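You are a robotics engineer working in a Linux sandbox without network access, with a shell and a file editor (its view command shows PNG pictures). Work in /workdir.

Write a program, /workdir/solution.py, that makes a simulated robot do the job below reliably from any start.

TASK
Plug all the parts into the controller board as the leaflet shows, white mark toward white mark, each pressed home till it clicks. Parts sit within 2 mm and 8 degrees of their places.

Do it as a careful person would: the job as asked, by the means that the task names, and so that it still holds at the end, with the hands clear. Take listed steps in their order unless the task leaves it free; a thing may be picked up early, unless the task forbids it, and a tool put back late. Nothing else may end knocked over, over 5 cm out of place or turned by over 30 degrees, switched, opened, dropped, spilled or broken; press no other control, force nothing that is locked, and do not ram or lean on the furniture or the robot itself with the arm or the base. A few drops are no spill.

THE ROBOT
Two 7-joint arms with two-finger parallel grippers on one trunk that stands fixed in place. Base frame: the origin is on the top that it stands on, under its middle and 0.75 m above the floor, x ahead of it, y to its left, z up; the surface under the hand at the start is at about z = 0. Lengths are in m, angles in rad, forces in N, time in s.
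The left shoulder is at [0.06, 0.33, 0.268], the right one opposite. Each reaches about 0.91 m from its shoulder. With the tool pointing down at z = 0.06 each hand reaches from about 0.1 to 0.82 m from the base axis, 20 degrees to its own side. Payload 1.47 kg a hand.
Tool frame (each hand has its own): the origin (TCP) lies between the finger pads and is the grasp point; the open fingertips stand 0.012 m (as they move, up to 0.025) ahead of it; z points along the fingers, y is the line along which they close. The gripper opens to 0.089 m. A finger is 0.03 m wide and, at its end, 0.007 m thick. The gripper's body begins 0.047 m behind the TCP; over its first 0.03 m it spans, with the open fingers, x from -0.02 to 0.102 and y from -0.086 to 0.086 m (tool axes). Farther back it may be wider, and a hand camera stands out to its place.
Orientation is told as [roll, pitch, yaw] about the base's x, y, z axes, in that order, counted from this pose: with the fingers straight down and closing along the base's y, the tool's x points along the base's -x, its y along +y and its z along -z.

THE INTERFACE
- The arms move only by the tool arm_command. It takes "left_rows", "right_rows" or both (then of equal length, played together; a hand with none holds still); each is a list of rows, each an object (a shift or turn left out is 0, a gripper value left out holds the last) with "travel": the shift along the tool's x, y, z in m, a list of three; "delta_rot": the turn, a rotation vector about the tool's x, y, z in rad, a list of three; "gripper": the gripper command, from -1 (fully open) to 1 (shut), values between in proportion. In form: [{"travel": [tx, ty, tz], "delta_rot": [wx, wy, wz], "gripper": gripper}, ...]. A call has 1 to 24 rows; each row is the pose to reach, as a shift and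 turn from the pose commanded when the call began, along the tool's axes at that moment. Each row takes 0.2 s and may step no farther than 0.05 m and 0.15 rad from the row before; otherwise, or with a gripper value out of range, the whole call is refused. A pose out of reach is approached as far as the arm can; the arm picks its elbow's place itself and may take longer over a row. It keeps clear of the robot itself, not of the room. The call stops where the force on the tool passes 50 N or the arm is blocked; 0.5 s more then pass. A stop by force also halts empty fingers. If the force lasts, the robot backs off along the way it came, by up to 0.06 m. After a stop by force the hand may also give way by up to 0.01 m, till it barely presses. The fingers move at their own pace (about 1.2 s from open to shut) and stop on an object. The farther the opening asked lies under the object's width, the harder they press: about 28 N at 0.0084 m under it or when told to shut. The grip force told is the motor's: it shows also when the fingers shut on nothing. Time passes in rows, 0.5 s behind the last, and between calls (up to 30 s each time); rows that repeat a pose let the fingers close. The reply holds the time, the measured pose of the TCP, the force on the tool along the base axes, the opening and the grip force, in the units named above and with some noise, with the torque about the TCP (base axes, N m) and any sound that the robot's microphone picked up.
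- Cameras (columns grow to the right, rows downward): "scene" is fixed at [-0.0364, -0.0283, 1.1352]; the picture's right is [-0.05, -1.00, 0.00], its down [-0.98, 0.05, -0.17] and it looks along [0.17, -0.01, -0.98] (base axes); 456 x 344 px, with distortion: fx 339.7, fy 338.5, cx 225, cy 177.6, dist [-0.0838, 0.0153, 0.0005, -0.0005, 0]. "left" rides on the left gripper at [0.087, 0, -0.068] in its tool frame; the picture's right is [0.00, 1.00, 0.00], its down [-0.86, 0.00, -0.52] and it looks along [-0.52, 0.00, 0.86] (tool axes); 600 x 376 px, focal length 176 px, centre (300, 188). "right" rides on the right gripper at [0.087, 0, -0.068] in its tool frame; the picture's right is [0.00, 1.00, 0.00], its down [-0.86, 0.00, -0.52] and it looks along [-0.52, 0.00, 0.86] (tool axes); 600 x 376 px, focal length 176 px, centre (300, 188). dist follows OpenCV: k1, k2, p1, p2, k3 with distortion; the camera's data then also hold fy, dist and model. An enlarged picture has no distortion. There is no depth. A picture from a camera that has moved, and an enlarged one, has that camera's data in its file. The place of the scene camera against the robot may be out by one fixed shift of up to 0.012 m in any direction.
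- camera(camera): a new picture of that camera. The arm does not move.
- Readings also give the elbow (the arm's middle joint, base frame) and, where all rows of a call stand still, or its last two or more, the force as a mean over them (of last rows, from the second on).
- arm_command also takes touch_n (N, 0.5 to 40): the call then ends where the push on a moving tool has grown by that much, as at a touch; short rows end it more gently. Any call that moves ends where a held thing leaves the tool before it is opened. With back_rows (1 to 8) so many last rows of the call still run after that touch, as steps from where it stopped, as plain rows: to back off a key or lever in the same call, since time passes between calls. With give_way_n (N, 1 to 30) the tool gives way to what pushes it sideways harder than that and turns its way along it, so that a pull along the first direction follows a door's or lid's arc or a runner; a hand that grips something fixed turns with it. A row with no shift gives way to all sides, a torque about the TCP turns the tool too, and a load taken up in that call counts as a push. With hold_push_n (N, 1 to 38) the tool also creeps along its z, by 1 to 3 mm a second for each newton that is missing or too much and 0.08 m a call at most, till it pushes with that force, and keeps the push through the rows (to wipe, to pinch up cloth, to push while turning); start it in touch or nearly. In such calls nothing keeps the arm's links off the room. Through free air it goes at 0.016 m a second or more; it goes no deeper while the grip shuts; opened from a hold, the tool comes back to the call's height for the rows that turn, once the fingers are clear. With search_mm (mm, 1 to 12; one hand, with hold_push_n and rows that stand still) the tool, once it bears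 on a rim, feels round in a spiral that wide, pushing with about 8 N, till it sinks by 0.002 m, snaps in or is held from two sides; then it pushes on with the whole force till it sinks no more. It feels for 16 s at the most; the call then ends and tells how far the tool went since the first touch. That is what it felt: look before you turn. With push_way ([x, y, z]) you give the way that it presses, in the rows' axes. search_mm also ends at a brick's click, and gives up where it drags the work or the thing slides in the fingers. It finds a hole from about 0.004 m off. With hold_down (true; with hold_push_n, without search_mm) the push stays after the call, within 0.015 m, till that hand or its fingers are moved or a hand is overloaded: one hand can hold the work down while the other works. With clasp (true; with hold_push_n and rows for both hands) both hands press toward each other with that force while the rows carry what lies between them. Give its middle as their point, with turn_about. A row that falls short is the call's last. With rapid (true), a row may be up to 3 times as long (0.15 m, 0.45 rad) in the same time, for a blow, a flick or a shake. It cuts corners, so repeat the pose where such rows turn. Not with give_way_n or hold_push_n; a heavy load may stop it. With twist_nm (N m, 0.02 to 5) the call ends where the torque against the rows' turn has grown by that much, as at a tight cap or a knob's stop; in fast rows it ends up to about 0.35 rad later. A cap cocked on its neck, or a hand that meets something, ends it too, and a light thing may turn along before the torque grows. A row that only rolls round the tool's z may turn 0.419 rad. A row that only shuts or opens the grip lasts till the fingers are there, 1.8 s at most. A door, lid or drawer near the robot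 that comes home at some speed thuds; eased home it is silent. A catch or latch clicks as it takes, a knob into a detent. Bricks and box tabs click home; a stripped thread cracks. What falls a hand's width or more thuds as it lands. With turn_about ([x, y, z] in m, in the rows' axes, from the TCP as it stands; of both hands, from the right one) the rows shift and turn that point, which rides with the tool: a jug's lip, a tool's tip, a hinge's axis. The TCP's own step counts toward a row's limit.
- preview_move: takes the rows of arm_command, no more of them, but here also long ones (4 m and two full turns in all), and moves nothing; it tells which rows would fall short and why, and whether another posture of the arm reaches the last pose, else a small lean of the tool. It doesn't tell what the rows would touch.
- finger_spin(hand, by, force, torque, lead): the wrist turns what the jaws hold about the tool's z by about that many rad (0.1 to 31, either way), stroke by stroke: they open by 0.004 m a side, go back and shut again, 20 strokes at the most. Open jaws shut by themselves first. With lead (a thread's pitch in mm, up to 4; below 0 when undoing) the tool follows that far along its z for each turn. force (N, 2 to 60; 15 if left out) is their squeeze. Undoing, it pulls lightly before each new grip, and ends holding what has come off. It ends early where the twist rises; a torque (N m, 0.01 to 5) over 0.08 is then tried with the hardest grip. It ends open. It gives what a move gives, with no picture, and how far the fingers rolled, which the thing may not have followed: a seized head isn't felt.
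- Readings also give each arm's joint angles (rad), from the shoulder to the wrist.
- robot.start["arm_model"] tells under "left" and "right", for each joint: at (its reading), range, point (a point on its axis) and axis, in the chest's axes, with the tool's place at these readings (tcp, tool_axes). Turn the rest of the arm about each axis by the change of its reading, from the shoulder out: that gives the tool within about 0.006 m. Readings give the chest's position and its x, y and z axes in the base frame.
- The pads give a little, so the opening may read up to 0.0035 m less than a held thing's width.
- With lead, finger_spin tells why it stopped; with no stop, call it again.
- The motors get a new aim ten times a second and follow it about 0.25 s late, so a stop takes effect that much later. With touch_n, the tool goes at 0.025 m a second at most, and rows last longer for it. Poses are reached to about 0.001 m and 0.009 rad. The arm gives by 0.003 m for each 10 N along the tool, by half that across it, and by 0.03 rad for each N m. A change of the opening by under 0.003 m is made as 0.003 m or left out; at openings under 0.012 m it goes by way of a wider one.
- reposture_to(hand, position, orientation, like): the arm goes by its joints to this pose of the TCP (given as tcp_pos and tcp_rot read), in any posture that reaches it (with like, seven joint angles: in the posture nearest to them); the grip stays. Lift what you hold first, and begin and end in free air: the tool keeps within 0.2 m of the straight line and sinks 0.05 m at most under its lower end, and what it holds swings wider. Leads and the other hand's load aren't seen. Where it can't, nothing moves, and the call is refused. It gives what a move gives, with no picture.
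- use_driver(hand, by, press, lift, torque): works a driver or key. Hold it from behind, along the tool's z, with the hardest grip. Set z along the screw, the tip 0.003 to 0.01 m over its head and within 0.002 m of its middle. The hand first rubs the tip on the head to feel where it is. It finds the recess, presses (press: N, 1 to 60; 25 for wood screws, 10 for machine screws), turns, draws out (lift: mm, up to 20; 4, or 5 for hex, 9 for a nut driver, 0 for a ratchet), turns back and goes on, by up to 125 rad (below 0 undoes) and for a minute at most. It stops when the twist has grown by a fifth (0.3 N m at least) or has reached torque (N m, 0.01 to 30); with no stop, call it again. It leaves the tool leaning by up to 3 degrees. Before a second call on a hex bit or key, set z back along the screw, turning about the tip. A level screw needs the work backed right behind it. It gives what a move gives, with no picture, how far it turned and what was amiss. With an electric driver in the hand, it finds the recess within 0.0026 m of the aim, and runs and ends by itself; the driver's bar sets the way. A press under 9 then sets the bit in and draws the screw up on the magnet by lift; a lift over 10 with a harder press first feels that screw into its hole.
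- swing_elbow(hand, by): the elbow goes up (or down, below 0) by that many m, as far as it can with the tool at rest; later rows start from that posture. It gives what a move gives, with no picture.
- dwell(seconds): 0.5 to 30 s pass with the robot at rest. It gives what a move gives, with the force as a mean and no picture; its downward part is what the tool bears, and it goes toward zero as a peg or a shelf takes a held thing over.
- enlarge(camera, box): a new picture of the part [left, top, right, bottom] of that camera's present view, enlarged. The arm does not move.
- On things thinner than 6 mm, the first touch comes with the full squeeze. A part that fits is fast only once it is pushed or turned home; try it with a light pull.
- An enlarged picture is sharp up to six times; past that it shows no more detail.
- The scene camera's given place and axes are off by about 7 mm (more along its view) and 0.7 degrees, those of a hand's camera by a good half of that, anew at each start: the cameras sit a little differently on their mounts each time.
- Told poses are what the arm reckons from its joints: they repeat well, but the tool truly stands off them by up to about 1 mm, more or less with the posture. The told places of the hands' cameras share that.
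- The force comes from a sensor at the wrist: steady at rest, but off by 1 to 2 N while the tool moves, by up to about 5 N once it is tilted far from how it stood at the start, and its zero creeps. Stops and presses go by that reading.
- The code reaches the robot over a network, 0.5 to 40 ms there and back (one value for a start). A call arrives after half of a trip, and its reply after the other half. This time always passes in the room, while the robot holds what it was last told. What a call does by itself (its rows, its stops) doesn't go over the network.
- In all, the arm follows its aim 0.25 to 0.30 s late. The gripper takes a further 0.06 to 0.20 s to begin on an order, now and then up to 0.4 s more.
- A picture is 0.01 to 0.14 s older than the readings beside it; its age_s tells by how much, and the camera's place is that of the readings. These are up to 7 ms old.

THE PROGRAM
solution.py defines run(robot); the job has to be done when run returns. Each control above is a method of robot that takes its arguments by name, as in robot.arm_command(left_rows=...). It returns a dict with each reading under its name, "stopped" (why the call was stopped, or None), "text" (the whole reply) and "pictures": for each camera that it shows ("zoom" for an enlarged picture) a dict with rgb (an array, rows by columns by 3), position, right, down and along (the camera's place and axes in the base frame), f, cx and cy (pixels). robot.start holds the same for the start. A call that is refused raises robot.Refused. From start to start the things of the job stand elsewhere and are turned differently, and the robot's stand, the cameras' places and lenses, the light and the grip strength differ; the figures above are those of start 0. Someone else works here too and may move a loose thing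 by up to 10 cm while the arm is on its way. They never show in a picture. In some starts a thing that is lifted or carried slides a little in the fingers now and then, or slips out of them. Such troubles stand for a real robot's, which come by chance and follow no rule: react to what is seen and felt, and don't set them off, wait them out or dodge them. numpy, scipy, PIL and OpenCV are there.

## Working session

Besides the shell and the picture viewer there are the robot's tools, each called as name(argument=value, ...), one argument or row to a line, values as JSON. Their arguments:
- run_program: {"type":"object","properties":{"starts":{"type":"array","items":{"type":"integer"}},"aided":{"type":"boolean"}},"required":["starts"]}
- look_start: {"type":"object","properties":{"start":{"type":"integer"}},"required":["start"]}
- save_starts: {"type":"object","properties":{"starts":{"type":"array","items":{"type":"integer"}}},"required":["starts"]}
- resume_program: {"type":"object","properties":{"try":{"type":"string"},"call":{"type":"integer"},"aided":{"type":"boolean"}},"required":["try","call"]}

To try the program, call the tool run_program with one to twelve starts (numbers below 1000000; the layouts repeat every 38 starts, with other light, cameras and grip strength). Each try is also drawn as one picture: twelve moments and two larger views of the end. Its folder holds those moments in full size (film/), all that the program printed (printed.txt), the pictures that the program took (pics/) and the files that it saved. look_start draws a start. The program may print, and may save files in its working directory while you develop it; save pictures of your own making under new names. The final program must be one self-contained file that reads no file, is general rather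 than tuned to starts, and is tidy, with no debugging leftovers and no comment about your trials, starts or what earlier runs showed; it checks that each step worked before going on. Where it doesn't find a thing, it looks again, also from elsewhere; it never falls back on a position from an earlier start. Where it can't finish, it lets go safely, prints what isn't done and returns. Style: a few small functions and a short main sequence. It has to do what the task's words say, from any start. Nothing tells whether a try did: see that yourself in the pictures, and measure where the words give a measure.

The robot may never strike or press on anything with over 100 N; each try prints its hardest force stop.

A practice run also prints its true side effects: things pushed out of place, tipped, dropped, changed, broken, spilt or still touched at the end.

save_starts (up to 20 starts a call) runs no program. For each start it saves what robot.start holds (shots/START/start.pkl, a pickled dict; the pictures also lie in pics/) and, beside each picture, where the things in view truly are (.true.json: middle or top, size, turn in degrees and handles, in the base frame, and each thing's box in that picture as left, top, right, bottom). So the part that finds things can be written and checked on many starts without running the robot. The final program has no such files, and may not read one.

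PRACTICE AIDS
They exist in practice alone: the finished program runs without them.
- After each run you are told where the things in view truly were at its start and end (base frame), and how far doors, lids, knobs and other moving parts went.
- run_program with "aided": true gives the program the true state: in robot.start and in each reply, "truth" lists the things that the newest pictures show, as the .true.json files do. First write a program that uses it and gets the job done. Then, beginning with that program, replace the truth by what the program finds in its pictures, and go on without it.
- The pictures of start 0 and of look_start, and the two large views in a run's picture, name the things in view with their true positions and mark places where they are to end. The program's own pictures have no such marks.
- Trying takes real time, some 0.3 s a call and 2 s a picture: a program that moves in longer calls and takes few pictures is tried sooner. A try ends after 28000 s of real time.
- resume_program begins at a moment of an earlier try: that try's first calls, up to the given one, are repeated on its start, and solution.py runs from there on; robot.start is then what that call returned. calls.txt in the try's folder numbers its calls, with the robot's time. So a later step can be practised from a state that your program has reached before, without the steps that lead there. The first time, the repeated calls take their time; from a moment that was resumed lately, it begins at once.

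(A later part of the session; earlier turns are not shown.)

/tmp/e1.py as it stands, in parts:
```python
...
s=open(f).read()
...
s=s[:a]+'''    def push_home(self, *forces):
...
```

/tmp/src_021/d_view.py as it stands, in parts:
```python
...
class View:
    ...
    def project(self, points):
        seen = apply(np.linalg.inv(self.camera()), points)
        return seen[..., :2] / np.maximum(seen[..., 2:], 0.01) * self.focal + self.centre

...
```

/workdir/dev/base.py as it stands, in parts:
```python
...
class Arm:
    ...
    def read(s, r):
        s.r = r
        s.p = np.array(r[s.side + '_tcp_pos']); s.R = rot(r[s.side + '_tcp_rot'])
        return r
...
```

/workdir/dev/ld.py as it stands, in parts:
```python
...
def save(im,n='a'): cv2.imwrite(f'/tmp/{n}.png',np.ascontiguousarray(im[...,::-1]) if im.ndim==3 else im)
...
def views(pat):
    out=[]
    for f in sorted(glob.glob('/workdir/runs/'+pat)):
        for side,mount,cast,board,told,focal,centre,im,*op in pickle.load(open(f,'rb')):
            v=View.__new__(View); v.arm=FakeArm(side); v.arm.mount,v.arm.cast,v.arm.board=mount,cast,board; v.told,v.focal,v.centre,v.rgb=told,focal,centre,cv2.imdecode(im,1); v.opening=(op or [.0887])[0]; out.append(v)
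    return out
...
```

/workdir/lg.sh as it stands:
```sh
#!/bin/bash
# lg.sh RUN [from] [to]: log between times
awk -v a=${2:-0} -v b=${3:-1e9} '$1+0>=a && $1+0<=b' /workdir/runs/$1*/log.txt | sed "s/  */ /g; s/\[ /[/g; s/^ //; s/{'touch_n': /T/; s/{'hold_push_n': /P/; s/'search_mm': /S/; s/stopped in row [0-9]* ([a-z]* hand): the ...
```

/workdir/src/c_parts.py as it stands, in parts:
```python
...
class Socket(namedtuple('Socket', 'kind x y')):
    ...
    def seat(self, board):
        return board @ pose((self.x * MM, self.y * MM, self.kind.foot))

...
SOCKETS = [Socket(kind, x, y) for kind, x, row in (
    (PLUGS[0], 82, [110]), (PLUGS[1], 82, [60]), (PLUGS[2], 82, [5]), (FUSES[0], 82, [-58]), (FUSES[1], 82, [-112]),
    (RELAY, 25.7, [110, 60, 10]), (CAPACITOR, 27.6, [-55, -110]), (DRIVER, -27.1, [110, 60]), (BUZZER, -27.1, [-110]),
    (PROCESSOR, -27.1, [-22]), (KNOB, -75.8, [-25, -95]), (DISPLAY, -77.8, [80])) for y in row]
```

View /workdir/runs/024_start61/film.png

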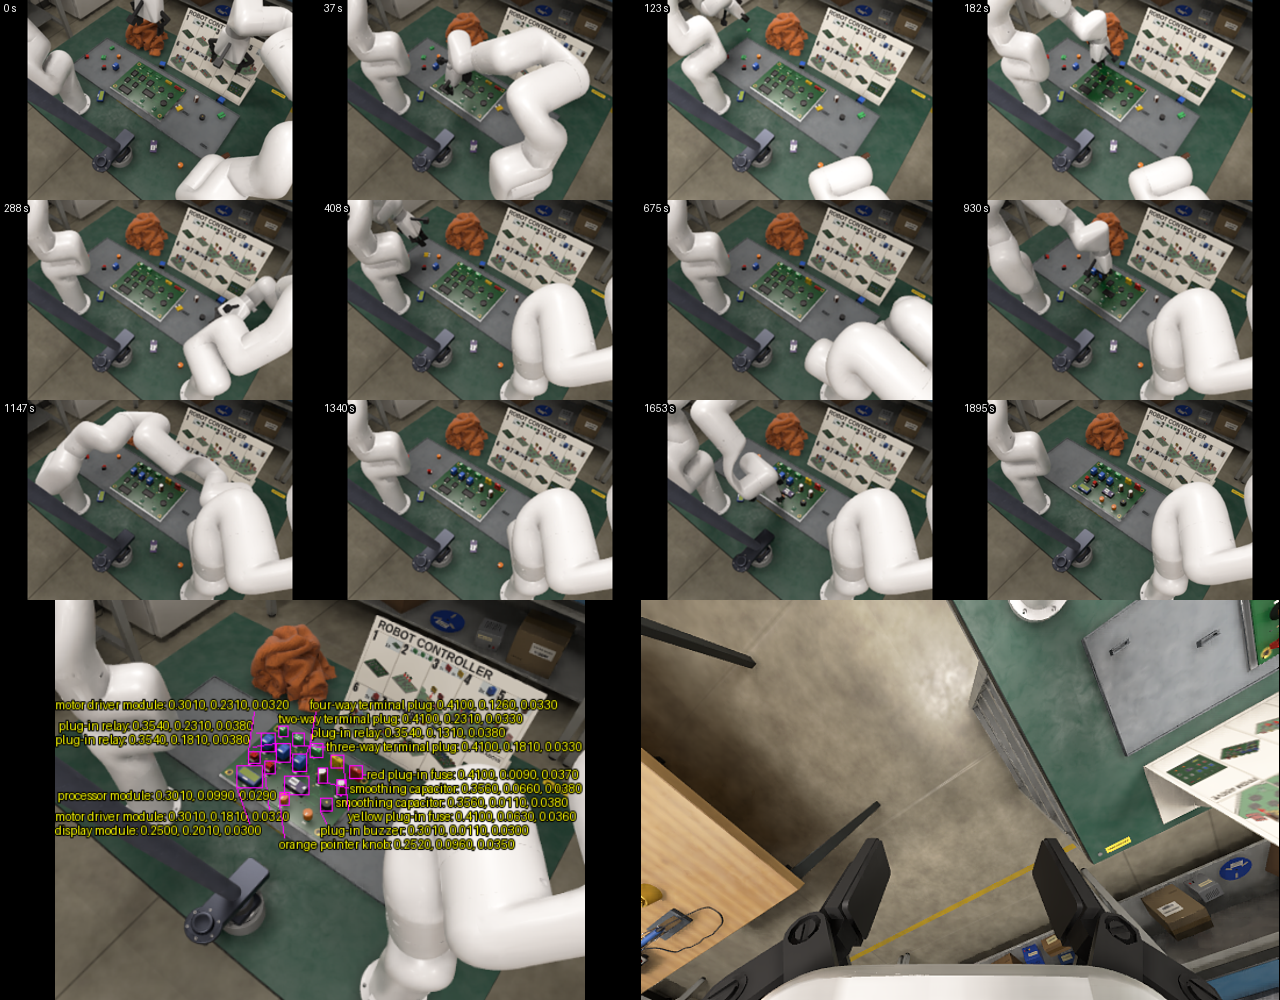

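run_program(
  starts=[42,54,60,63,69,75,48,50],
  aided=true,
)

```text
start 42: the program ran to its end; ended at 3307 s after 1511 calls; force stops 0; side effects: none; picture: runs/025_start42/film.png
truly, at the start (base frame, m): plug-in relay middle [0.458, 0.298, 0.016], turned 2.0 degrees; plug-in relay middle [0.326, 0.315, 0.016], turned 12.0 degrees; plug-in relay middle [0.369, -0.231, 0.016], turned -26.0 degrees; smoothing capacitor middle [0.399, -0.08, 0.016], turned -4.0 degrees; smoothing capacitor middle [0.303, -0.353, 0.011], turned 49.0 degrees; two-way terminal plug middle [0.298, 0.359, 0.013], turned 45.0 degrees; three-way terminal plug middle [0.324, 0.577, 0.008], turned -28.0 degrees; four-way terminal plug middle [0.391, -0.139, 0.013], turned -109.0 degrees; yellow plug-in fuse middle [0.442, -0.104, 0.01], turned 20.0 degrees; red plug-in fuse middle [0.176, -0.18, 0.005], turned -25.0 degrees; motor driver module middle [0.298, 0.502, 0.013], turned 45.0 degrees; processor module middle [0.112, -0.024, 0.008], turned 75.0 degrees; plug-in buzzer middle [0.357, -0.277, 0.015], turned -126.0 degrees; display module middle [0.17, 0.17, 0.009], turned 89.0 degrees; orange pointer knob middle [0.169, -0.288, 0.009], turned 0.0 degrees; orange pointer knob middle [0.408, 0.383, 0.014], turned 3.0 degrees
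truly, at the end (base frame, m): plug-in relay middle [0.37, 0.216, 0.038], turned -90.0 degrees; plug-in relay middle [0.37, 0.116, 0.038], turned -90.0 degrees; plug-in relay middle [0.37, 0.166, 0.038], turned -90.0 degrees; smoothing capacitor middle [0.372, 0.051, 0.038], turned -89.0 degrees; smoothing capacitor middle [0.372, -0.004, 0.038], turned -88.0 degrees; two-way terminal plug middle [0.426, 0.216, 0.033], turned -90.0 degrees; three-way terminal plug middle [0.426, 0.166, 0.033], turned -90.0 degrees; four-way terminal plug middle [0.426, 0.111, 0.033], turned -90.0 degrees; yellow plug-in fuse middle [0.426, 0.048, 0.036], turned 91.0 degrees; red plug-in fuse middle [0.426, -0.006, 0.036], turned 90.0 degrees; motor driver module middle [0.278, -0.146, 0.015], turned -147.0 degrees; motor driver module middle [0.317, 0.216, 0.032], turned -90.0 degrees; processor module middle [0.317, 0.084, 0.029], turned -90.0 degrees; plug-in buzzer middle [0.317, -0.004, 0.03], turned 133.0 degrees; display module middle [0.266, 0.186, 0.03], turned -90.0 degrees; orange pointer knob middle [0.268, 0.081, 0.035], turned -86.0 degrees
the 4-way plug was not gripped
a part has slipped out of the fingers
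a part has slipped out of the fingers

start 54: the program ran to its end; ended at 1984 s after 1040 calls; force stops 0; side effects: none; picture: runs/025_start54/film.png
truly, at the start (base frame, m): plug-in relay middle [0.347, 0.15, 0.016], turned -129.0 degrees; plug-in relay middle [0.306, 0.127, 0.016], turned -2.0 degrees; plug-in relay middle [0.443, -0.398, 0.016], turned 36.0 degrees; smoothing capacitor middle [0.379, -0.269, 0.016], turned -94.0 degrees; smoothing capacitor middle [0.257, -0.553, 0.011], turned 13.0 degrees; two-way terminal plug middle [0.37, 0.326, 0.013], turned -96.0 degrees; three-way terminal plug middle [0.269, 0.195, 0.013], turned 92.0 degrees; four-way terminal plug middle [0.489, -0.473, 0.008], turned 68.0 degrees; yellow plug-in fuse middle [0.48, -0.291, 0.009], turned 87.0 degrees; red plug-in fuse middle [0.125, -0.462, 0.005], turned 30.0 degrees; motor driver module middle [0.309, 0.388, 0.008], turned -147.0 degrees; motor driver module middle [0.283, 0.242, 0.013], turned 121.0 degrees; processor module middle [0.123, -0.231, 0.008], turned -138.0 degrees; plug-in buzzer middle [0.363, -0.456, 0.015], turned 152.0 degrees; display module middle [0.124, 0.105, 0.009], turned -12.0 degrees; orange pointer knob middle [0.253, -0.34, 0.014], turned 163.0 degrees
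truly, at the end (base frame, m): plug-in relay middle [0.355, -0.071, 0.038], turned -90.0 degrees; plug-in relay middle [0.355, -0.021, 0.038], turned -90.0 degrees; plug-in relay middle [0.356, 0.029, 0.038], turned -90.0 degrees; smoothing capacitor middle [0.357, -0.136, 0.038], turned -90.0 degrees; smoothing capacitor middle [0.356, -0.191, 0.038], turned -91.0 degrees; two-way terminal plug middle [0.412, 0.029, 0.033], turned -91.0 degrees; three-way terminal plug middle [0.411, -0.021, 0.033], turned -90.0 degrees; four-way terminal plug middle [0.411, -0.076, 0.033], turned -90.0 degrees; yellow plug-in fuse middle [0.411, -0.139, 0.036], turned 90.0 degrees; red plug-in fuse middle [0.41, -0.193, 0.036], turned 90.0 degrees; motor driver module middle [0.303, 0.03, 0.032], turned -90.0 degrees; motor driver module middle [0.302, -0.02, 0.032], turned -90.0 degrees; processor module middle [0.302, -0.102, 0.029], turned -90.0 degrees; plug-in buzzer middle [0.301, -0.19, 0.03], turned -159.0 degrees; display module middle [0.252, 0.0, 0.03], turned -90.0 degrees; orange pointer knob middle [0.253, -0.105, 0.035], turned -90.0 degrees
the yellow fuse was not gripped
the yellow fuse is not where it seemed to be

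start 60: the program ran to its end; ended at 1830 s after 993 calls; force stops 0; side effects: none; picture: runs/025_start60/film.png
truly, at the start (base frame, m): plug-in relay middle [0.415, 0.235, 0.022], turned -90.0 degrees; plug-in relay middle [0.353, 0.216, 0.016], turned 151.0 degrees; plug-in relay middle [0.276, -0.251, 0.016], turned -12.0 degrees; smoothing capacitor middle [0.415, -0.195, 0.023], turned -90.0 degrees; smoothing capacitor middle [0.28, -0.361, 0.016], turned 128.0 degrees; two-way terminal plug middle [0.485, 0.388, 0.008], turned -124.0 degrees; three-way terminal plug middle [0.33, 0.361, 0.013], turned -88.0 degrees; four-way terminal plug middle [0.424, -0.248, 0.013], turned 58.0 degrees; yellow plug-in fuse middle [0.483, -0.113, 0.009], turned 69.0 degrees; red plug-in fuse middle [0.172, -0.31, 0.005], turned 90.0 degrees; motor driver module middle [0.26, 0.402, 0.013], turned -78.0 degrees; motor driver module middle [0.223, 0.323, 0.013], turned 48.0 degrees; processor module middle [0.163, -0.018, 0.008], turned 62.0 degrees; plug-in buzzer middle [0.365, -0.288, 0.015], turned -30.0 degrees; display module middle [0.231, 0.224, 0.014], turned 53.0 degrees; orange pointer knob middle [0.133, -0.241, 0.009], turned 126.0 degrees
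truly, at the end (base frame, m): plug-in relay middle [0.356, 0.13, 0.038], turned -90.0 degrees; plug-in relay middle [0.356, 0.08, 0.038], turned -89.0 degrees; plug-in relay middle [0.356, 0.03, 0.038], turned -90.0 degrees; smoothing capacitor middle [0.358, -0.035, 0.038], turned -90.0 degrees; smoothing capacitor middle [0.358, -0.09, 0.038], turned -88.0 degrees; two-way terminal plug middle [0.412, 0.13, 0.033], turned -90.0 degrees; three-way terminal plug middle [0.412, 0.08, 0.033], turned -90.0 degrees; four-way terminal plug middle [0.412, 0.025, 0.033], turned -90.0 degrees; yellow plug-in fuse middle [0.412, -0.038, 0.036], turned 90.0 degrees; red plug-in fuse middle [0.412, -0.092, 0.036], turned -90.0 degrees; motor driver module middle [0.303, 0.08, 0.032], turned -90.0 degrees; motor driver module middle [0.303, 0.13, 0.032], turned -90.0 degrees; processor module middle [0.303, -0.002, 0.029], turned -90.0 degrees; plug-in buzzer middle [0.303, -0.09, 0.03], turned -156.0 degrees; display module middle [0.252, 0.1, 0.03], turned -90.0 degrees; orange pointer knob middle [0.254, -0.075, 0.035], turned -90.0 degrees

start 63: the program ran to its end; ended at 1804 s after 989 calls; force stops 0; side effects: none; picture: runs/025_start63/film.png
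truly, at the start (base frame, m): plug-in relay middle [0.355, 0.329, 0.016], turned -153.0 degrees; plug-in relay middle [0.279, 0.299, 0.016], turned -155.0 degrees; plug-in relay middle [0.297, -0.363, 0.011], turned -145.0 degrees; smoothing capacitor middle [0.409, -0.097, 0.016], turned 165.0 degrees; smoothing capacitor middle [0.25, -0.206, 0.016], turned 70.0 degrees; two-way terminal plug middle [0.349, 0.381, 0.013], turned 90.0 degrees; three-way terminal plug middle [0.198, 0.416, 0.013], turned 159.0 degrees; four-way terminal plug middle [0.408, -0.227, 0.013], turned 124.0 degrees; yellow plug-in fuse middle [0.438, 0.113, 0.021], turned 104.0 degrees; red plug-in fuse middle [0.205, -0.206, 0.01], turned 157.0 degrees; motor driver module middle [0.24, 0.505, 0.013], turned -7.0 degrees; motor driver module middle [0.328, 0.496, 0.013], turned -133.0 degrees; processor module middle [0.104, 0.041, 0.008], turned 175.0 degrees; plug-in buzzer middle [0.312, -0.188, 0.015], turned -90.0 degrees; display module middle [0.206, 0.322, 0.014], turned 10.0 degrees; orange pointer knob middle [0.076, -0.234, 0.009], turned -174.0 degrees
truly, at the end (base frame, m): plug-in relay middle [0.338, 0.112, 0.038], turned -90.0 degrees; plug-in relay middle [0.338, 0.162, 0.038], turned -90.0 degrees; plug-in relay middle [0.338, 0.212, 0.038], turned -90.0 degrees; smoothing capacitor middle [0.34, 0.047, 0.038], turned -92.0 degrees; smoothing capacitor middle [0.34, -0.008, 0.038], turned -90.0 degrees; two-way terminal plug middle [0.394, 0.212, 0.033], turned -90.0 degrees; three-way terminal plug middle [0.394, 0.162, 0.033], turned -90.0 degrees; four-way terminal plug middle [0.394, 0.107, 0.033], turned -90.0 degrees; yellow plug-in fuse middle [0.394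, 0.044, 0.036], turned 90.0 degrees; red plug-in fuse middle [0.394, -0.011, 0.036], turned 90.0 degrees; motor driver module middle [0.285, 0.212, 0.032], turned -90.0 degrees; motor driver module middle [0.285, 0.162, 0.032], turned -90.0 degrees; processor module middle [0.285, 0.08, 0.029], turned -90.0 degrees; plug-in buzzer middle [0.285, -0.008, 0.03], turned -151.0 degrees; display module middle [0.234, 0.182, 0.03], turned -90.0 degrees; orange pointer knob middle [0.236, 0.007, 0.035], turned -91.0 degrees

start 69: the program ran to its end; ended at 1775 s after 1005 calls; force stops 0; side effects: none; picture: runs/025_start69/film.png
truly, at the start (base frame, m): plug-in relay middle [0.308, 0.33, 0.016], turned -84.0 degrees; plug-in relay middle [0.353, 0.338, 0.016], turned -123.0 degrees; plug-in relay middle [0.441, -0.207, 0.016], turned -116.0 degrees; smoothing capacitor middle [0.385, -0.127, 0.016], turned 53.0 degrees; smoothing capacitor middle [0.333, -0.284, 0.016], turned 45.0 degrees; two-way terminal plug middle [0.455, 0.438, 0.013], turned -127.0 degrees; three-way terminal plug middle [0.304, 0.458, 0.013], turned -72.0 degrees; four-way terminal plug middle [0.358, -0.237, 0.013], turned -177.0 degrees; yellow plug-in fuse middle [0.442, -0.082, 0.01], turned -25.0 degrees; red plug-in fuse middle [0.174, -0.298, 0.005], turned -177.0 degrees; motor driver module middle [0.376, 0.415, 0.013], turned -100.0 degrees; motor driver module middle [0.235, 0.443, 0.013], turned -16.0 degrees; processor module middle [0.137, -0.015, 0.008], turned -115.0 degrees; plug-in buzzer middle [0.439, -0.141, 0.015], turned 38.0 degrees; display module middle [0.171, 0.358, 0.009], turned -83.0 degrees; orange pointer knob middle [0.132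, -0.139, 0.009], turned -84.0 degrees
truly, at the end (base frame, m): plug-in relay middle [0.371, 0.115, 0.038], turned -90.0 degrees; plug-in relay middle [0.371, 0.165, 0.038], turned -90.0 degrees; plug-in relay middle [0.37, 0.215, 0.038], turned -90.0 degrees; smoothing capacitor middle [0.373, -0.005, 0.038], turned -88.0 degrees; smoothing capacitor middle [0.373, 0.05, 0.038], turned -90.0 degrees; two-way terminal plug middle [0.426, 0.216, 0.033], turned -90.0 degrees; three-way terminal plug middle [0.427, 0.166, 0.033], turned -90.0 degrees; four-way terminal plug middle [0.427, 0.111, 0.033], turned -90.0 degrees; yellow plug-in fuse middle [0.427, 0.048, 0.036], turned 90.0 degrees; red plug-in fuse middle [0.427, -0.006, 0.036], turned 90.0 degrees; motor driver module middle [0.317, 0.215, 0.032], turned -90.0 degrees; motor driver module middle [0.318, 0.165, 0.032], turned -90.0 degrees; processor module middle [0.318, 0.083, 0.029], turned -90.0 degrees; plug-in buzzer middle [0.318, -0.005, 0.03], turned 63.0 degrees; display module middle [0.266, 0.185, 0.03], turned -90.0 degrees; orange pointer knob middle [0.269, 0.08, 0.035], turned -91.0 degrees
the capacitor was not gripped
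the capacitor is not where it seemed to be

start 75: the program ran to its end; ended at 3301 s after 2089 calls; force stops 0; side effects: none; picture: runs/025_start75/film.png
truly, at the start (base frame, m): plug-in relay middle [0.342, 0.349, 0.016], turned 106.0 degrees; plug-in relay middle [0.347, 0.303, 0.016], turned -173.0 degrees; plug-in relay middle [0.419, -0.218, 0.016], turned 1.0 degrees; smoothing capacitor middle [0.383, -0.076, 0.016], turned 128.0 degrees; smoothing capacitor middle [0.327, -0.213, 0.016], turned 107.0 degrees; two-way terminal plug middle [0.376, 0.476, 0.013], turned 70.0 degrees; three-way terminal plug middle [0.262, 0.52, 0.013], turned -108.0 degrees; four-way terminal plug middle [0.398, -0.15, 0.013], turned 50.0 degrees; yellow plug-in fuse middle [0.494, 0.184, 0.005], turned -101.0 degrees; red plug-in fuse middle [0.179, -0.154, 0.009], turned -99.0 degrees; motor driver module middle [0.146, 0.413, 0.008], turned 155.0 degrees; motor driver module middle [0.226, 0.519, 0.013], turned -84.0 degrees; processor module middle [0.127, -0.042, 0.008], turned -139.0 degrees; plug-in buzzer middle [0.35, -0.157, 0.015], turned 176.0 degrees; display module middle [0.242, 0.306, 0.014], turned 3.0 degrees; orange pointer knob middle [0.217, -0.256, 0.014], turned -115.0 degrees
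truly, at the end (base frame, m): plug-in relay middle [0.356, 0.13, 0.038], turned -90.0 degrees; plug-in relay middle [0.356, 0.18, 0.038], turned -90.0 degrees; plug-in relay middle [0.356, 0.23, 0.038], turned -91.0 degrees; smoothing capacitor middle [0.358, 0.01, 0.038], turned -90.0 degrees; smoothing capacitor middle [0.358, 0.065, 0.038], turned -89.0 degrees; two-way terminal plug middle [0.412, 0.23, 0.033], turned -90.0 degrees; three-way terminal plug middle [0.412, 0.18, 0.033], turned -90.0 degrees; four-way terminal plug middle [0.412, 0.125, 0.033], turned -90.0 degrees; yellow plug-in fuse middle [0.412, 0.062, 0.036], turned 91.0 degrees; red plug-in fuse middle [0.413, 0.008, 0.043], turned 91.0 degrees; motor driver module middle [0.303, 0.18, 0.032], turned -90.0 degrees; motor driver module middle [0.303, 0.23, 0.032], turned -90.0 degrees; processor module middle [0.303, 0.098, 0.029], turned -90.0 degrees; plug-in buzzer middle [0.303, 0.01, 0.03], turned 115.0 degrees; display module middle [0.252, 0.2, 0.03], turned -90.0 degrees; orange pointer knob middle [0.254, 0.025, 0.035], turned -91.0 degrees
the red fuse did not click
no red fuse is in sight and in reach
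no red fuse is in sight and in reach
no red fuse is in sight and in reach
no red fuse is in sight and in reach
no red fuse is in sight and in reach
no red fuse is in sight and in reach
a part has slipped out of the fingers
the display is not where it seemed to be
the display is not where it seemed to be
no display is in sight and in reach
the display is not where it seemed to be
no display is in sight and in reach
no red fuse is in sight and in reach
no red fuse is in sight and in reach
no red fuse is in sight and in reach
no red fuse is in sight and in reach

start 48: the program ran to its end; ended at 1672 s after 966 calls; force stops 0; side effects: none; picture: runs/025_start48/film.png
truly, at the start (base frame, m): plug-in relay middle [0.445, 0.404, 0.016], turned -77.0 degrees; plug-in relay middle [0.278, 0.43, 0.016], turned -4.0 degrees; plug-in relay middle [0.502, -0.232, 0.011], turned 50.0 degrees; smoothing capacitor middle [0.39, -0.007, 0.016], turned 44.0 degrees; smoothing capacitor middle [0.33, -0.118, 0.016], turned 113.0 degrees; two-way terminal plug middle [0.383, 0.472, 0.013], turned -37.0 degrees; three-way terminal plug middle [0.242, 0.582, 0.013], turned -61.0 degrees; four-way terminal plug middle [0.489, -0.102, 0.008], turned 10.0 degrees; yellow plug-in fuse middle [0.298, -0.007, 0.01], turned -156.0 degrees; red plug-in fuse middle [0.137, -0.182, 0.005], turned 46.0 degrees; motor driver module middle [0.328, 0.624, 0.013], turned 35.0 degrees; motor driver module middle [0.172, 0.494, 0.008], turned 121.0 degrees; processor module middle [0.15, 0.052, 0.008], turned -138.0 degrees; plug-in buzzer middle [0.435, -0.06, 0.015], turned -106.0 degrees; display module middle [0.162, 0.167, 0.01], turned -50.0 degrees; orange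 pointer knob middle [0.132, -0.096, 0.009], turned 153.0 degrees
truly, at the end (base frame, m): plug-in relay middle [0.356, 0.33, 0.038], turned -90.0 degrees; plug-in relay middle [0.356, 0.23, 0.038], turned -90.0 degrees; plug-in relay middle [0.356, 0.28, 0.038], turned -90.0 degrees; smoothing capacitor middle [0.358, 0.165, 0.038], turned -89.0 degrees; smoothing capacitor middle [0.358, 0.11, 0.038], turned -88.0 degrees; two-way terminal plug middle [0.412, 0.33, 0.033], turned -90.0 degrees; three-way terminal plug middle [0.412, 0.28, 0.033], turned -90.0 degrees; four-way terminal plug middle [0.412, 0.225, 0.033], turned -90.0 degrees; yellow plug-in fuse middle [0.412, 0.162, 0.036], turned 91.0 degrees; red plug-in fuse middle [0.412, 0.108, 0.036], turned 90.0 degrees; motor driver module middle [0.303, 0.33, 0.032], turned -90.0 degrees; motor driver module middle [0.303, 0.28, 0.032], turned -90.0 degrees; processor module middle [0.303, 0.198, 0.029], turned -90.0 degrees; plug-in buzzer middle [0.303, 0.11, 0.03], turned -111.0 degrees; display module middle [0.252, 0.3, 0.03], turned -90.0 degrees; orange pointer knob middle [0.254, 0.125, 0.035], turned -90.0 degrees
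a part has slipped out of the fingers
the relay is not where it seemed to be

start 50: the program ran to its end; ended at 2752 s after 1787 calls; force stops 2, the hardest at 62 N; side effects: none; picture: runs/025_start50/film.png
truly, at the start (base frame, m): plug-in relay middle [0.397, 0.412, 0.016], turned -69.0 degrees; plug-in relay middle [0.448, 0.45, 0.016], turned 4.0 degrees; plug-in relay middle [0.401, -0.177, 0.016], turned 169.0 degrees; smoothing capacitor middle [0.426, -0.011, 0.016], turned 169.0 degrees; smoothing capacitor middle [0.304, -0.146, 0.016], turned 67.0 degrees; two-way terminal plug middle [0.448, 0.533, 0.013], turned 107.0 degrees; three-way terminal plug middle [0.117, 0.491, 0.008], turned -8.0 degrees; four-way terminal plug middle [0.37, -0.127, 0.013], turned -71.0 degrees; yellow plug-in fuse middle [0.401, 0.037, 0.01], turned 49.0 degrees; red plug-in fuse middle [0.25, -0.062, 0.01], turned -49.0 degrees; motor driver module middle [0.251, 0.544, 0.013], turned -89.0 degrees; motor driver module middle [0.126, 0.544, 0.008], turned -82.0 degrees; processor module middle [0.161, 0.228, 0.008], turned -92.0 degrees; plug-in buzzer middle [0.364, -0.073, 0.015], turned 79.0 degrees; display module middle [0.235, 0.416, 0.014], turned -27.0 degrees; orange pointer knob middle [0.365, 0.518, 0.014], turned -5.0 degrees
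truly, at the end (base frame, m): plug-in relay middle [0.355, 0.23, 0.038], turned -90.0 degrees; plug-in relay middle [0.355, 0.28, 0.038], turned -90.0 degrees; plug-in relay middle [0.355, 0.33, 0.038], turned -90.0 degrees; smoothing capacitor middle [0.357, 0.11, 0.038], turned -89.0 degrees; smoothing capacitor middle [0.357, 0.165, 0.038], turned -93.0 degrees; two-way terminal plug middle [0.411, 0.33, 0.033], turned -90.0 degrees; three-way terminal plug middle [0.411, 0.28, 0.033], turned -90.0 degrees; four-way terminal plug middle [0.411, 0.225, 0.033], turned -90.0 degrees; yellow plug-in fuse middle [0.411, 0.162, 0.044], turned 90.0 degrees; red plug-in fuse middle [0.411, 0.108, 0.036], turned 90.0 degrees; motor driver module middle [0.302, 0.33, 0.032], turned -90.0 degrees; motor driver module middle [0.302, 0.28, 0.032], turned -90.0 degrees; processor module middle [0.302, 0.198, 0.029], turned -90.0 degrees; plug-in buzzer middle [0.302, 0.11, 0.03], turned 104.0 degrees; display module middle [0.251, 0.3, 0.03], turned -90.0 degrees; orange pointer knob middle [0.253, 0.125, 0.035], turned -91.0 degrees
the 2-way plug was not gripped
the yellow fuse did not click
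no yellow fuse is in sight and in reach
no yellow fuse is in sight and in reach
no yellow fuse is in sight and in reach
no yellow fuse is in sight and in reach
no yellow fuse is in sight and in reach
no yellow fuse is in sight and in reach
a part has slipped out of the fingers
the buzzer was not gripped
no yellow fuse is in sight and in reach
no yellow fuse is in sight and in reach
no yellow fuse is in sight and in reach
no yellow fuse is in sight and in reach
no yellow fuse is in sight and in reach
no yellow fuse is in sight and in reach
Not plugged in: yellow fuse
```

```bash
cd /workdir; for s in 75 50; do t=$(grep -m1 "did not click" runs/025_start$s/log.txt | awk '{print int($1)}'); echo "== $s $t"; W=170 ./lg.sh 025_start$s $((t-85)) $((t+5)) | grep -v REFUSED | cut -c1-175; done
```

```text
== 75 648
579.5 #315 l [177.7 -154.3 113.6] F [0.6 0.1 -0.4] w 47.3 
583.3 #316 l [178. -154.3 32.7] F [0.5 0. -0.2] w 37.7 T7} 
584.4 #317 l [177.9 -154.4 33. ] F [0.4 0.2 0.7] w 29.3 
585.6 #318 l [177.7 -153.7 113.3] F [0.6 -0.1 -0.5] w 29.3 
587.6 #319 rep l [265.3 -110.3 114.4] F [0.6 -0.2 -0.2] w 29.3 [1.2 0.2 -0. 2.1 0. 0.8 -2.2] 
591.5 #321 l [266.2 -110.9 33.6] F [0.6 -0.1 -0.3] w 29.3 T5} 
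592.6 #322 l [266.2 -110.9 33.6] F [0.7 -0.1 -0.3] w 38.9 
593.7 #323 l [265.6 -111.1 114.6] F [0.5 -0.3 -0.1] w 38.9 
593.7 PLAN 0.5s red fuse left c 9.6 w 29.5 ([245.1 -107.8 35.9] tilt 37 yaw -8) -> SEAT ([387.7 7.7 51.4] tilt -53 yaw -180)
596.7 #324 rep l [245.1 -107.4 115.9] F [0.5 0.2 -0.5] w 38.9 [1.4 0.1 -0. 2.4 -1. 0.7 -1.1] 
598.3 #325 l [245.2 -107.6 116. ] F [0.5 0.2 -0.5] w 88.8 
599.3 INSPECT v20 0.5s True red fuse [259.8 -109.6 9.3] tilt 87 dir 172 up x m 241 q [2.1] TRUE red plug-in err [-0.2 0.4 -0.7] yaw -98.0 tilt 88
599.3 PLAN 0.5s red fuse left c 7.6 w 29.5 ([243.1 -107.3 36.2] tilt 34 yaw -8) -> SEAT ([387.7 7.7 54.8] tilt -53 yaw -180)
599.3 TAKE red fuse
601.7 #329 l [242.9 -108.2 116.5] F [0.4 0.1 -0.4] w 39.1 
605.5 #330 l [242.9 -106.9 35.8] F [0.7 0.2 -0.5] w 39.1 T7} 
606.6 #331 l [242.9 -106.9 35.9] F [0.6 0.2 -0.2] w 30.0 
607.9 #332 l [243.6 -106.8 116.2] F [0.5 0.1 -0.5] w 30.0 
610.5 #333 rep l [279.5 -77.7 150.5] F [0.6 0.4 -0.8] w 30.0 [0.7 -0.1 0.5 2.5 -1.1 0.4 -0.3] 
612.6 #334 rep l [315.4 -49.5 155.1] F [0.4 0.1 -1. ] w 30.0 [-0.2 -0.4 1.2 2.6 -1.4 0.1 0.8] 
614.6 #335 rep l [387.7 8.1 134.8] F [0.4 0.2 -0.4] w 30.0 [-0.6 -0.8 1.5 2.6 -0.6 0.1 1.8] 
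615.6 SIGHT v21 False TRUE red plug-in err [-1.3 -0.1 6.5] yaw 90.0 tilt 1
616.8 SIGHT v22 (2, array([-0.4, -0.5, 0. ])) TRUE red plug-in err [-1.3 -0.1 6.5] yaw 90.0 tilt 1
616.8 HOME [387.6 7.2 55. ]
621.1 #350 l [387.9 7. 66.3] F [0. -0.1 -0.4] w 30.0 T5} TOUCH 
621.9 #351 l [387.8 7.2 66.3] F [-0.3 0.5 2.2] w 30.0 T5} 
623.0 #352 l [387.2 7.3 65.7] F [-1.5 0.9 -0.6] w 30.0 T4} TOUCH 
625.8 #353 l [385.8 7.4 64.1] F [-1.2 0.1 7.6] w 30.0 P7} 
626.5 #354 l [385.8 7.4 64.1] F [0.3 -0.1 -0.4] w 30.0 P14} stopped in row 2 (left hand): the arm was blocked (arm near the robot's body) stops so far: 1 | stopped in row
627.2 #355 l [385.8 7.4 64.1] F [0.4 -0.2 -0.2] w 30.0 P11} stopped in row 1 (left hand): the arm was blocked (arm near the robot's body) stops so far: 2 | stopped in row
629.2 #356 l [385.8 7.5 64.1] F [0.8 -0.1 -0.5] w 30.0 P3} stopped in row 8 (left hand): the arm was blocked (forearm on the robot's body) the left forearm leant on somet
630.3 #357 l [385.8 7.4 64.1] F [0.4 0.1 -0.3] w 30.0 T4} TOUCH | stops so far: 3 | TOUCH 
631.5 #358 l [385.8 7.6 64.3] F [0.7 -0.9 -0.6] w 30.0 T4} TOUCH | stops so far: 3 | TOUCH 
632.1 #359 l [385.8 7.5 64.3] F [0.1 -1.3 0. ] w 30.0 P27} stopped in row 1 (left hand): the arm was blocked (forearm on the robot's body) the left forearm leant on somet
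632.8 #360 l [385.8 7.5 64.3] F [1.9 -0.1 -1.4] w 30.0 P11} stopped in row 1 (left hand): the arm was blocked (forearm on the robot's body) the left forearm leant on some
635.0 #361 l [385.8 7.6 64.3] F [0.7 -0.6 -0.6] w 30.0 P3} stopped in row 9 (left hand): the arm was blocked (forearm on the robot's body) the left forearm leant on somet
636.1 #362 l [385.8 7.6 64.4] F [0.4 0.3 -0.3] w 30.0 T4} TOUCH | stops so far: 6 | TOUCH 
636.9 #363 l [385.8 7.6 64.4] F [0.3 0.3 -0.3] w 30.0 T4} stopped in row 2 (left hand): the arm was blocked (forearm on the robot's body) stops so far: 7 | stopped in row
636.9 INSERT True silent [-1.8 0.4 9.4]
638.0 #364 l [385.8 7.6 64.4] F [0.6 0. -0.5] w 40.1 stops so far: 7
639.3 #365 l [385.8 8.4 144.2] F [0.4 0.1 -0.4] w 40.1 stops so far: 7
639.3 PRESS top 76.35759999999999
640.7 #366 l [385.8 8.4 144.1] F [0.4 0.1 -0.5] w 0.0 stops so far: 7
643.4 #367 rep l [411.2 7.6 116.2] F [0.5 0.5 -0.1] w 0.0 [0.5 0.2 0.2 2.2 -0. 0.8 2.3] stops so far: 7
645.1 #368 l [411.4 7.8 86.7] F [0.8 -0.1 -0.1] w 0.0 T5} stops so far: 7
646.8 #369 l [411.9 7.9 82.4] F [0.3 0. 0.7] w 0.0 T4} TOUCH | TOUCH 
648.0 #370 l [411.2 7.6 156.5] F [1.1 -0.2 -0.3] w 0.0 stops so far: 7
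648.0 !! press Trouble the red fuse did not click
648.0 PUTBACK
648.7 #371 l [411.3 7.6 156.1] F [0.8 0. -0.4] w 0.0 stops so far: 7
649.5 #372 l [411.3 7.6 156. ] F [0.8 0. -0.2] w 0.0 stops so far: 7
649.5 !! advance Trouble the red fuse did not click
== 50 543
458.2 #289 l [411.1 27.6 113.2] F [0.2 0.1 -0.1] w 88.8 
459.2 INSPECT v15 0.4s True yellow fuse [402. 35.9 9.3] tilt 87 dir -41 up x m 287 q [2.6] TRUE yellow plug- err [1. -1.1 -0.7] yaw 49.0 tilt 88
459.2 PLAN 5.8s yellow fuse left c 15.9 w 29.5 ([408.1 30.5 38.9] tilt 12 yaw 139) -> spot ([253.6 2.7 39. ] tilt 15 yaw 49)
459.2 TAKE yellow fuse
466.8 #293 l [408.7 30.7 119.4] F [0.2 0.1 -0.2] w 39.7 
470.6 #294 l [407.9 30.7 38.8] F [0.1 0. 0.2] w 39.7 T7} 
471.7 #295 l [407.9 30.8 38.8] F [0.1 0.3 0.1] w 30.0 
472.9 #296 l [408.1 30.9 118.8] F [0.5 0. -0.2] w 30.0 
475.3 #297 rep l [253.2 3. 119. ] F [0.2 -0.1 0.1] w 30.0 [0.8 -0.1 0.4 2.4 -0.3 0.9 -1. ] 
479.4 #299 l [254.4 2.7 38.9] F [0.2 -0.3 0.9] w 30.0 T5} TOUCH 
480.4 #300 l [254.3 2.7 38.8] F [0.3 0. 0.1] w 40.0 
481.6 #301 l [254.1 3.3 118.9] F [0.2 0.3 0. ] w 40.0 
481.6 PLAN 0.7s yellow fuse left c 8.1 w 27.5 ([253.7 2.9 32.4] tilt -60 yaw -131) -> SEAT ([391. 161.8 46. ] tilt 30 yaw 0)
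487.6 #302 rep l [253.6 3. 112.3] F [0.3 0. 0.2] w 40.0 [1.3 0.4 0.1 2. -0.7 1.6 2.7] 
489.2 #303 l [253.6 3.1 112.1] F [0.3 -0.2 -0.2] w 88.8 
490.3 INSPECT v16 0.4s True yellow fuse [262.7 11.5 9.3] tilt 87 dir -129 up x m 337 q [2.8] TRUE yellow plug- err [0.7 -0.5 -0.7] yaw -39.0 tilt 88
490.3 PLAN 0.5s yellow fuse left c 6.0 w 27.5 ([257.1 4.6 32.6] tilt -57 yaw -129) -> SEAT ([390.6 161.8 46.6] tilt 30 yaw 0)
490.3 TAKE yellow fuse
492.7 #307 l [256.9 4.2 113. ] F [0.5 -0.2 0. ] w 37.5 
496.5 #308 l [257.1 5.4 32.2] F [0.7 -0.3 0.1] w 37.5 T7} 
497.7 #309 l [257.1 5.3 32.3] F [0.5 0. 0.5] w 28.9 
498.9 #310 l [257.9 4.4 112.9] F [0.4 -0.1 0. ] w 28.9 
501.2 #311 rep l [290.9 44.2 146.4] F [0.1 -0.3 -0.1] w 28.9 [1. -0.2 0.3 2.6 -1. 1. 2.1] 
503.1 #313 rep l [357.7 23.6 199.8] F [0.4 -0.1 0. ] w 28.9 [0.6 -0.4 0.4 2.7 -1.8 0.6 1.7] 
505.1 #314 rep l [357.5 123.3 152.5] F [0.1 0.1 -0.2] w 28.9 [0.2 -0.5 0.5 2.9 -2.6 0.2 1.2] 
507.8 #315 rep l [390.9 162.1 126.2] F [0.3 0. -0.2] w 28.9 [-0.9 -0.6 1.2 2.5 -2.2 -0.5 -0.3] 
508.8 SIGHT v17 (4, array([0.2, -1.1, 0. ])) TRUE yellow plug- err [0.3 -0.8 0.5] yaw 90.0 tilt 1
508.8 HOME [391.1 160.8 46. ]
512.2 #319 l [391.3 160.8 57. ] F [0.1 0.1 -0.2] w 28.9 T5} 
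514.1 #321 l [391.3 160.9 57.1] F [0.4 0. -0.1] w 28.9 T5} 
516.0 #323 l [391.1 160.4 56. ] F [0.5 0.2 0.1] w 28.9 T5} 
517.5 #324 l [389.6 160.8 51.3] F [-0.1 0.3 1.1] w 28.9 T4} TOUCH 
520.1 #325 l [389.3 160.6 50.5] F [-2. 2.2 9.3] w 28.9 P7} 
522.7 #326 l [388.7 160.9 48.3] F [0.8 0.9 13.6] w 28.9 P14} 
524.5 #327 l [388.5 160.7 47. ] F [0.1 0. 0.9] w 28.9 P27} stopped in row 7 (left hand): the force on the tool passed its limit at 52 N (the readings are from after the s
526.3 #328 l [386.6 161. 47.3] F [-2. 0.9 4.7] w 28.9 P11} stopped in row 7 (left hand): the force on the tool passed its limit at 62 N (the readings are from after the s
528.9 #329 l [386.6 160.9 49.4] F [5.2 -2. -0.3] w 28.9 P3} stops so far: 2, the hardest at 62 N
530.1 #330 l [386.7 160.9 49.9] F [0.2 -0.4 0.9] w 28.9 T4} TOUCH | TOUCH 
530.9 #331 l [386.7 160.9 49.9] F [0.1 -0.2 1. ] w 28.9 T4} TOUCH | TOUCH 
530.9 INSERT True silent [-4.4 0.1 3.9]
531.9 #332 l [387. 161.9 48.7] F [0. 0.1 -0.1] w 38.9 stops so far: 2, the hardest at 62 N
533.0 #333 l [387. 161.5 129. ] F [0.3 -0.4 -0.1] w 38.9 stops so far: 2, the hardest at 62 N
533.0 PRESS top 76.35759999999999
534.5 #334 l [387.1 161.5 128.9] F [0.3 0.1 0. ] w 0.0 stops so far: 2, the hardest at 62 N
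536.8 #335 rep l [502.1 119.6 283.1] F [0.2 0.3 0.2] w 0.0 [0. -0.4 0.4 2.5 -1.1 0.2 0. ] stops so far: 2, the hardest at 62 N
538.8 #336 rep l [409.4 161.4 116.3] F [0.1 0. 0. ] w 0.0 [0.8 -0.1 -0.4 2.5 -0.1 0.7 0.5] stops so far: 2, the hardest at 62 N
540.5 #337 l [409.1 160.7 86.3] F [0. -0.2 -0.1] w 0.0 T5} stops so far: 2, the hardest at 62 N
542.2 #338 l [409.8 160.4 82.6] F [0.3 -0.1 1. ] w 0.0 T4} TOUCH | TOUCH 
543.5 #339 l [408.7 160.5 156.4] F [0.2 0.4 -0.1] w 0.0 stops so far: 2, the hardest at 62 N
543.5 !! press Trouble the yellow fuse did not click
543.5 PUTBACK
544.3 #340 l [408.9 160.4 156.2] F [0.2 0.1 0.1] w 0.0 stops so far: 2, the hardest at 62 N
545.1 #341 l [408.8 160.4 156.2] F [0.5 -0.1 0.1] w 0.0 stops so far: 2, the hardest at 62 N
545.1 !! advance Trouble the yellow fuse did not click
```

```bash
cd /workdir && ls runs/025_start75/search* runs/025_start50/search* | head -30 | tr '\n' ' '; cat > /tmp/t.py <<'EOF'
exec(open('/workdir/dev/ld.py').read())
rows=[]
for run,i in (('025_start75',4),('025_start50',3)):
    f=sorted(glob.glob(f'/workdir/runs/{run}/search*.pkl'),key=lambda f:int(f.split('search')[1][:-4]))[0]
    V=views(f.split('runs/')[1]); B=V[0].arm.board; s=SOCKETS[i].seat(B)
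    r=[]
    for v in V:
        c=v.project(s[:3,3]+(0,0,.015)).astype(int); im=cv2.getRectSubPix(v.rgb,(100,100),tuple(map(float,c))); r.append(cv2.resize(im,None,fx=4,fy=4,interpolation=cv2.INTER_CUBIC))
    rows.append(np.hstack((r+r)[:3]))
save(np.vstack(rows))
EOF
timeout 100 python /tmp/t.py; grep -E "fuse" runs/025_start{75,50}/log.txt | grep -E "TRUE" | awk -F: '{split($2,a," "); if (a[1]>560) print}' | cut -c1-200 | head
```

```text
runs/025_start50/search1917.pkl runs/025_start50/search558.pkl runs/025_start75/search2158.pkl runs/025_start75/search2271.pkl runs/025_start75/search2301.pkl runs/025_start75/search2334.pkl runs/025_start75/search2355.pkl runs/025_start75/search2372.pkl runs/025_start75/search2395.pkl runs/025_start75/search2422.pkl runs/025_start75/search2446.pkl runs/025_start75/search2472.pkl runs/025_start75/search2492.pkl runs/025_start75/search2598.pkl runs/025_start75/search2625.pkl runs/025_start75/search2661.pkl runs/025_start75/search2679.pkl runs/025_start75/search2704.pkl runs/025_start75/search2729.pkl runs/025_start75/search2751.pkl runs/025_start75/search2776.pkl runs/025_start75/search2794.pkl runs/025_start75/search2814.pkl runs/025_start75/search664.pkl runs/025_start75/log.txt: 599.3 INSPECT v20 0.5s True red fuse [ 259.8 -109.6    9.3] tilt 87 dir 172 up x m 241 q [2.1] TRUE red plug-in  err [-0.2  0.4 -0.7] yaw -98.0 tilt 88
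runs/025_start75/log.txt: 664.9 FOUND red fuse [413.8   8.1  43.5] tilt 0 dir 0 up z m 91 TRUE red plug-in  err [0.8 0.1 0.5] yaw 91.0 tilt 2
runs/025_start50/log.txt: 967.4 INSPECT v21 0.6s True red fuse [249.9 -62.9   9.3] tilt 87 dir -139 up x m 257 q [2.3] TRUE red plug-in  err [-0.1 -0.9 -0.7] yaw -49.0 tilt 88
```

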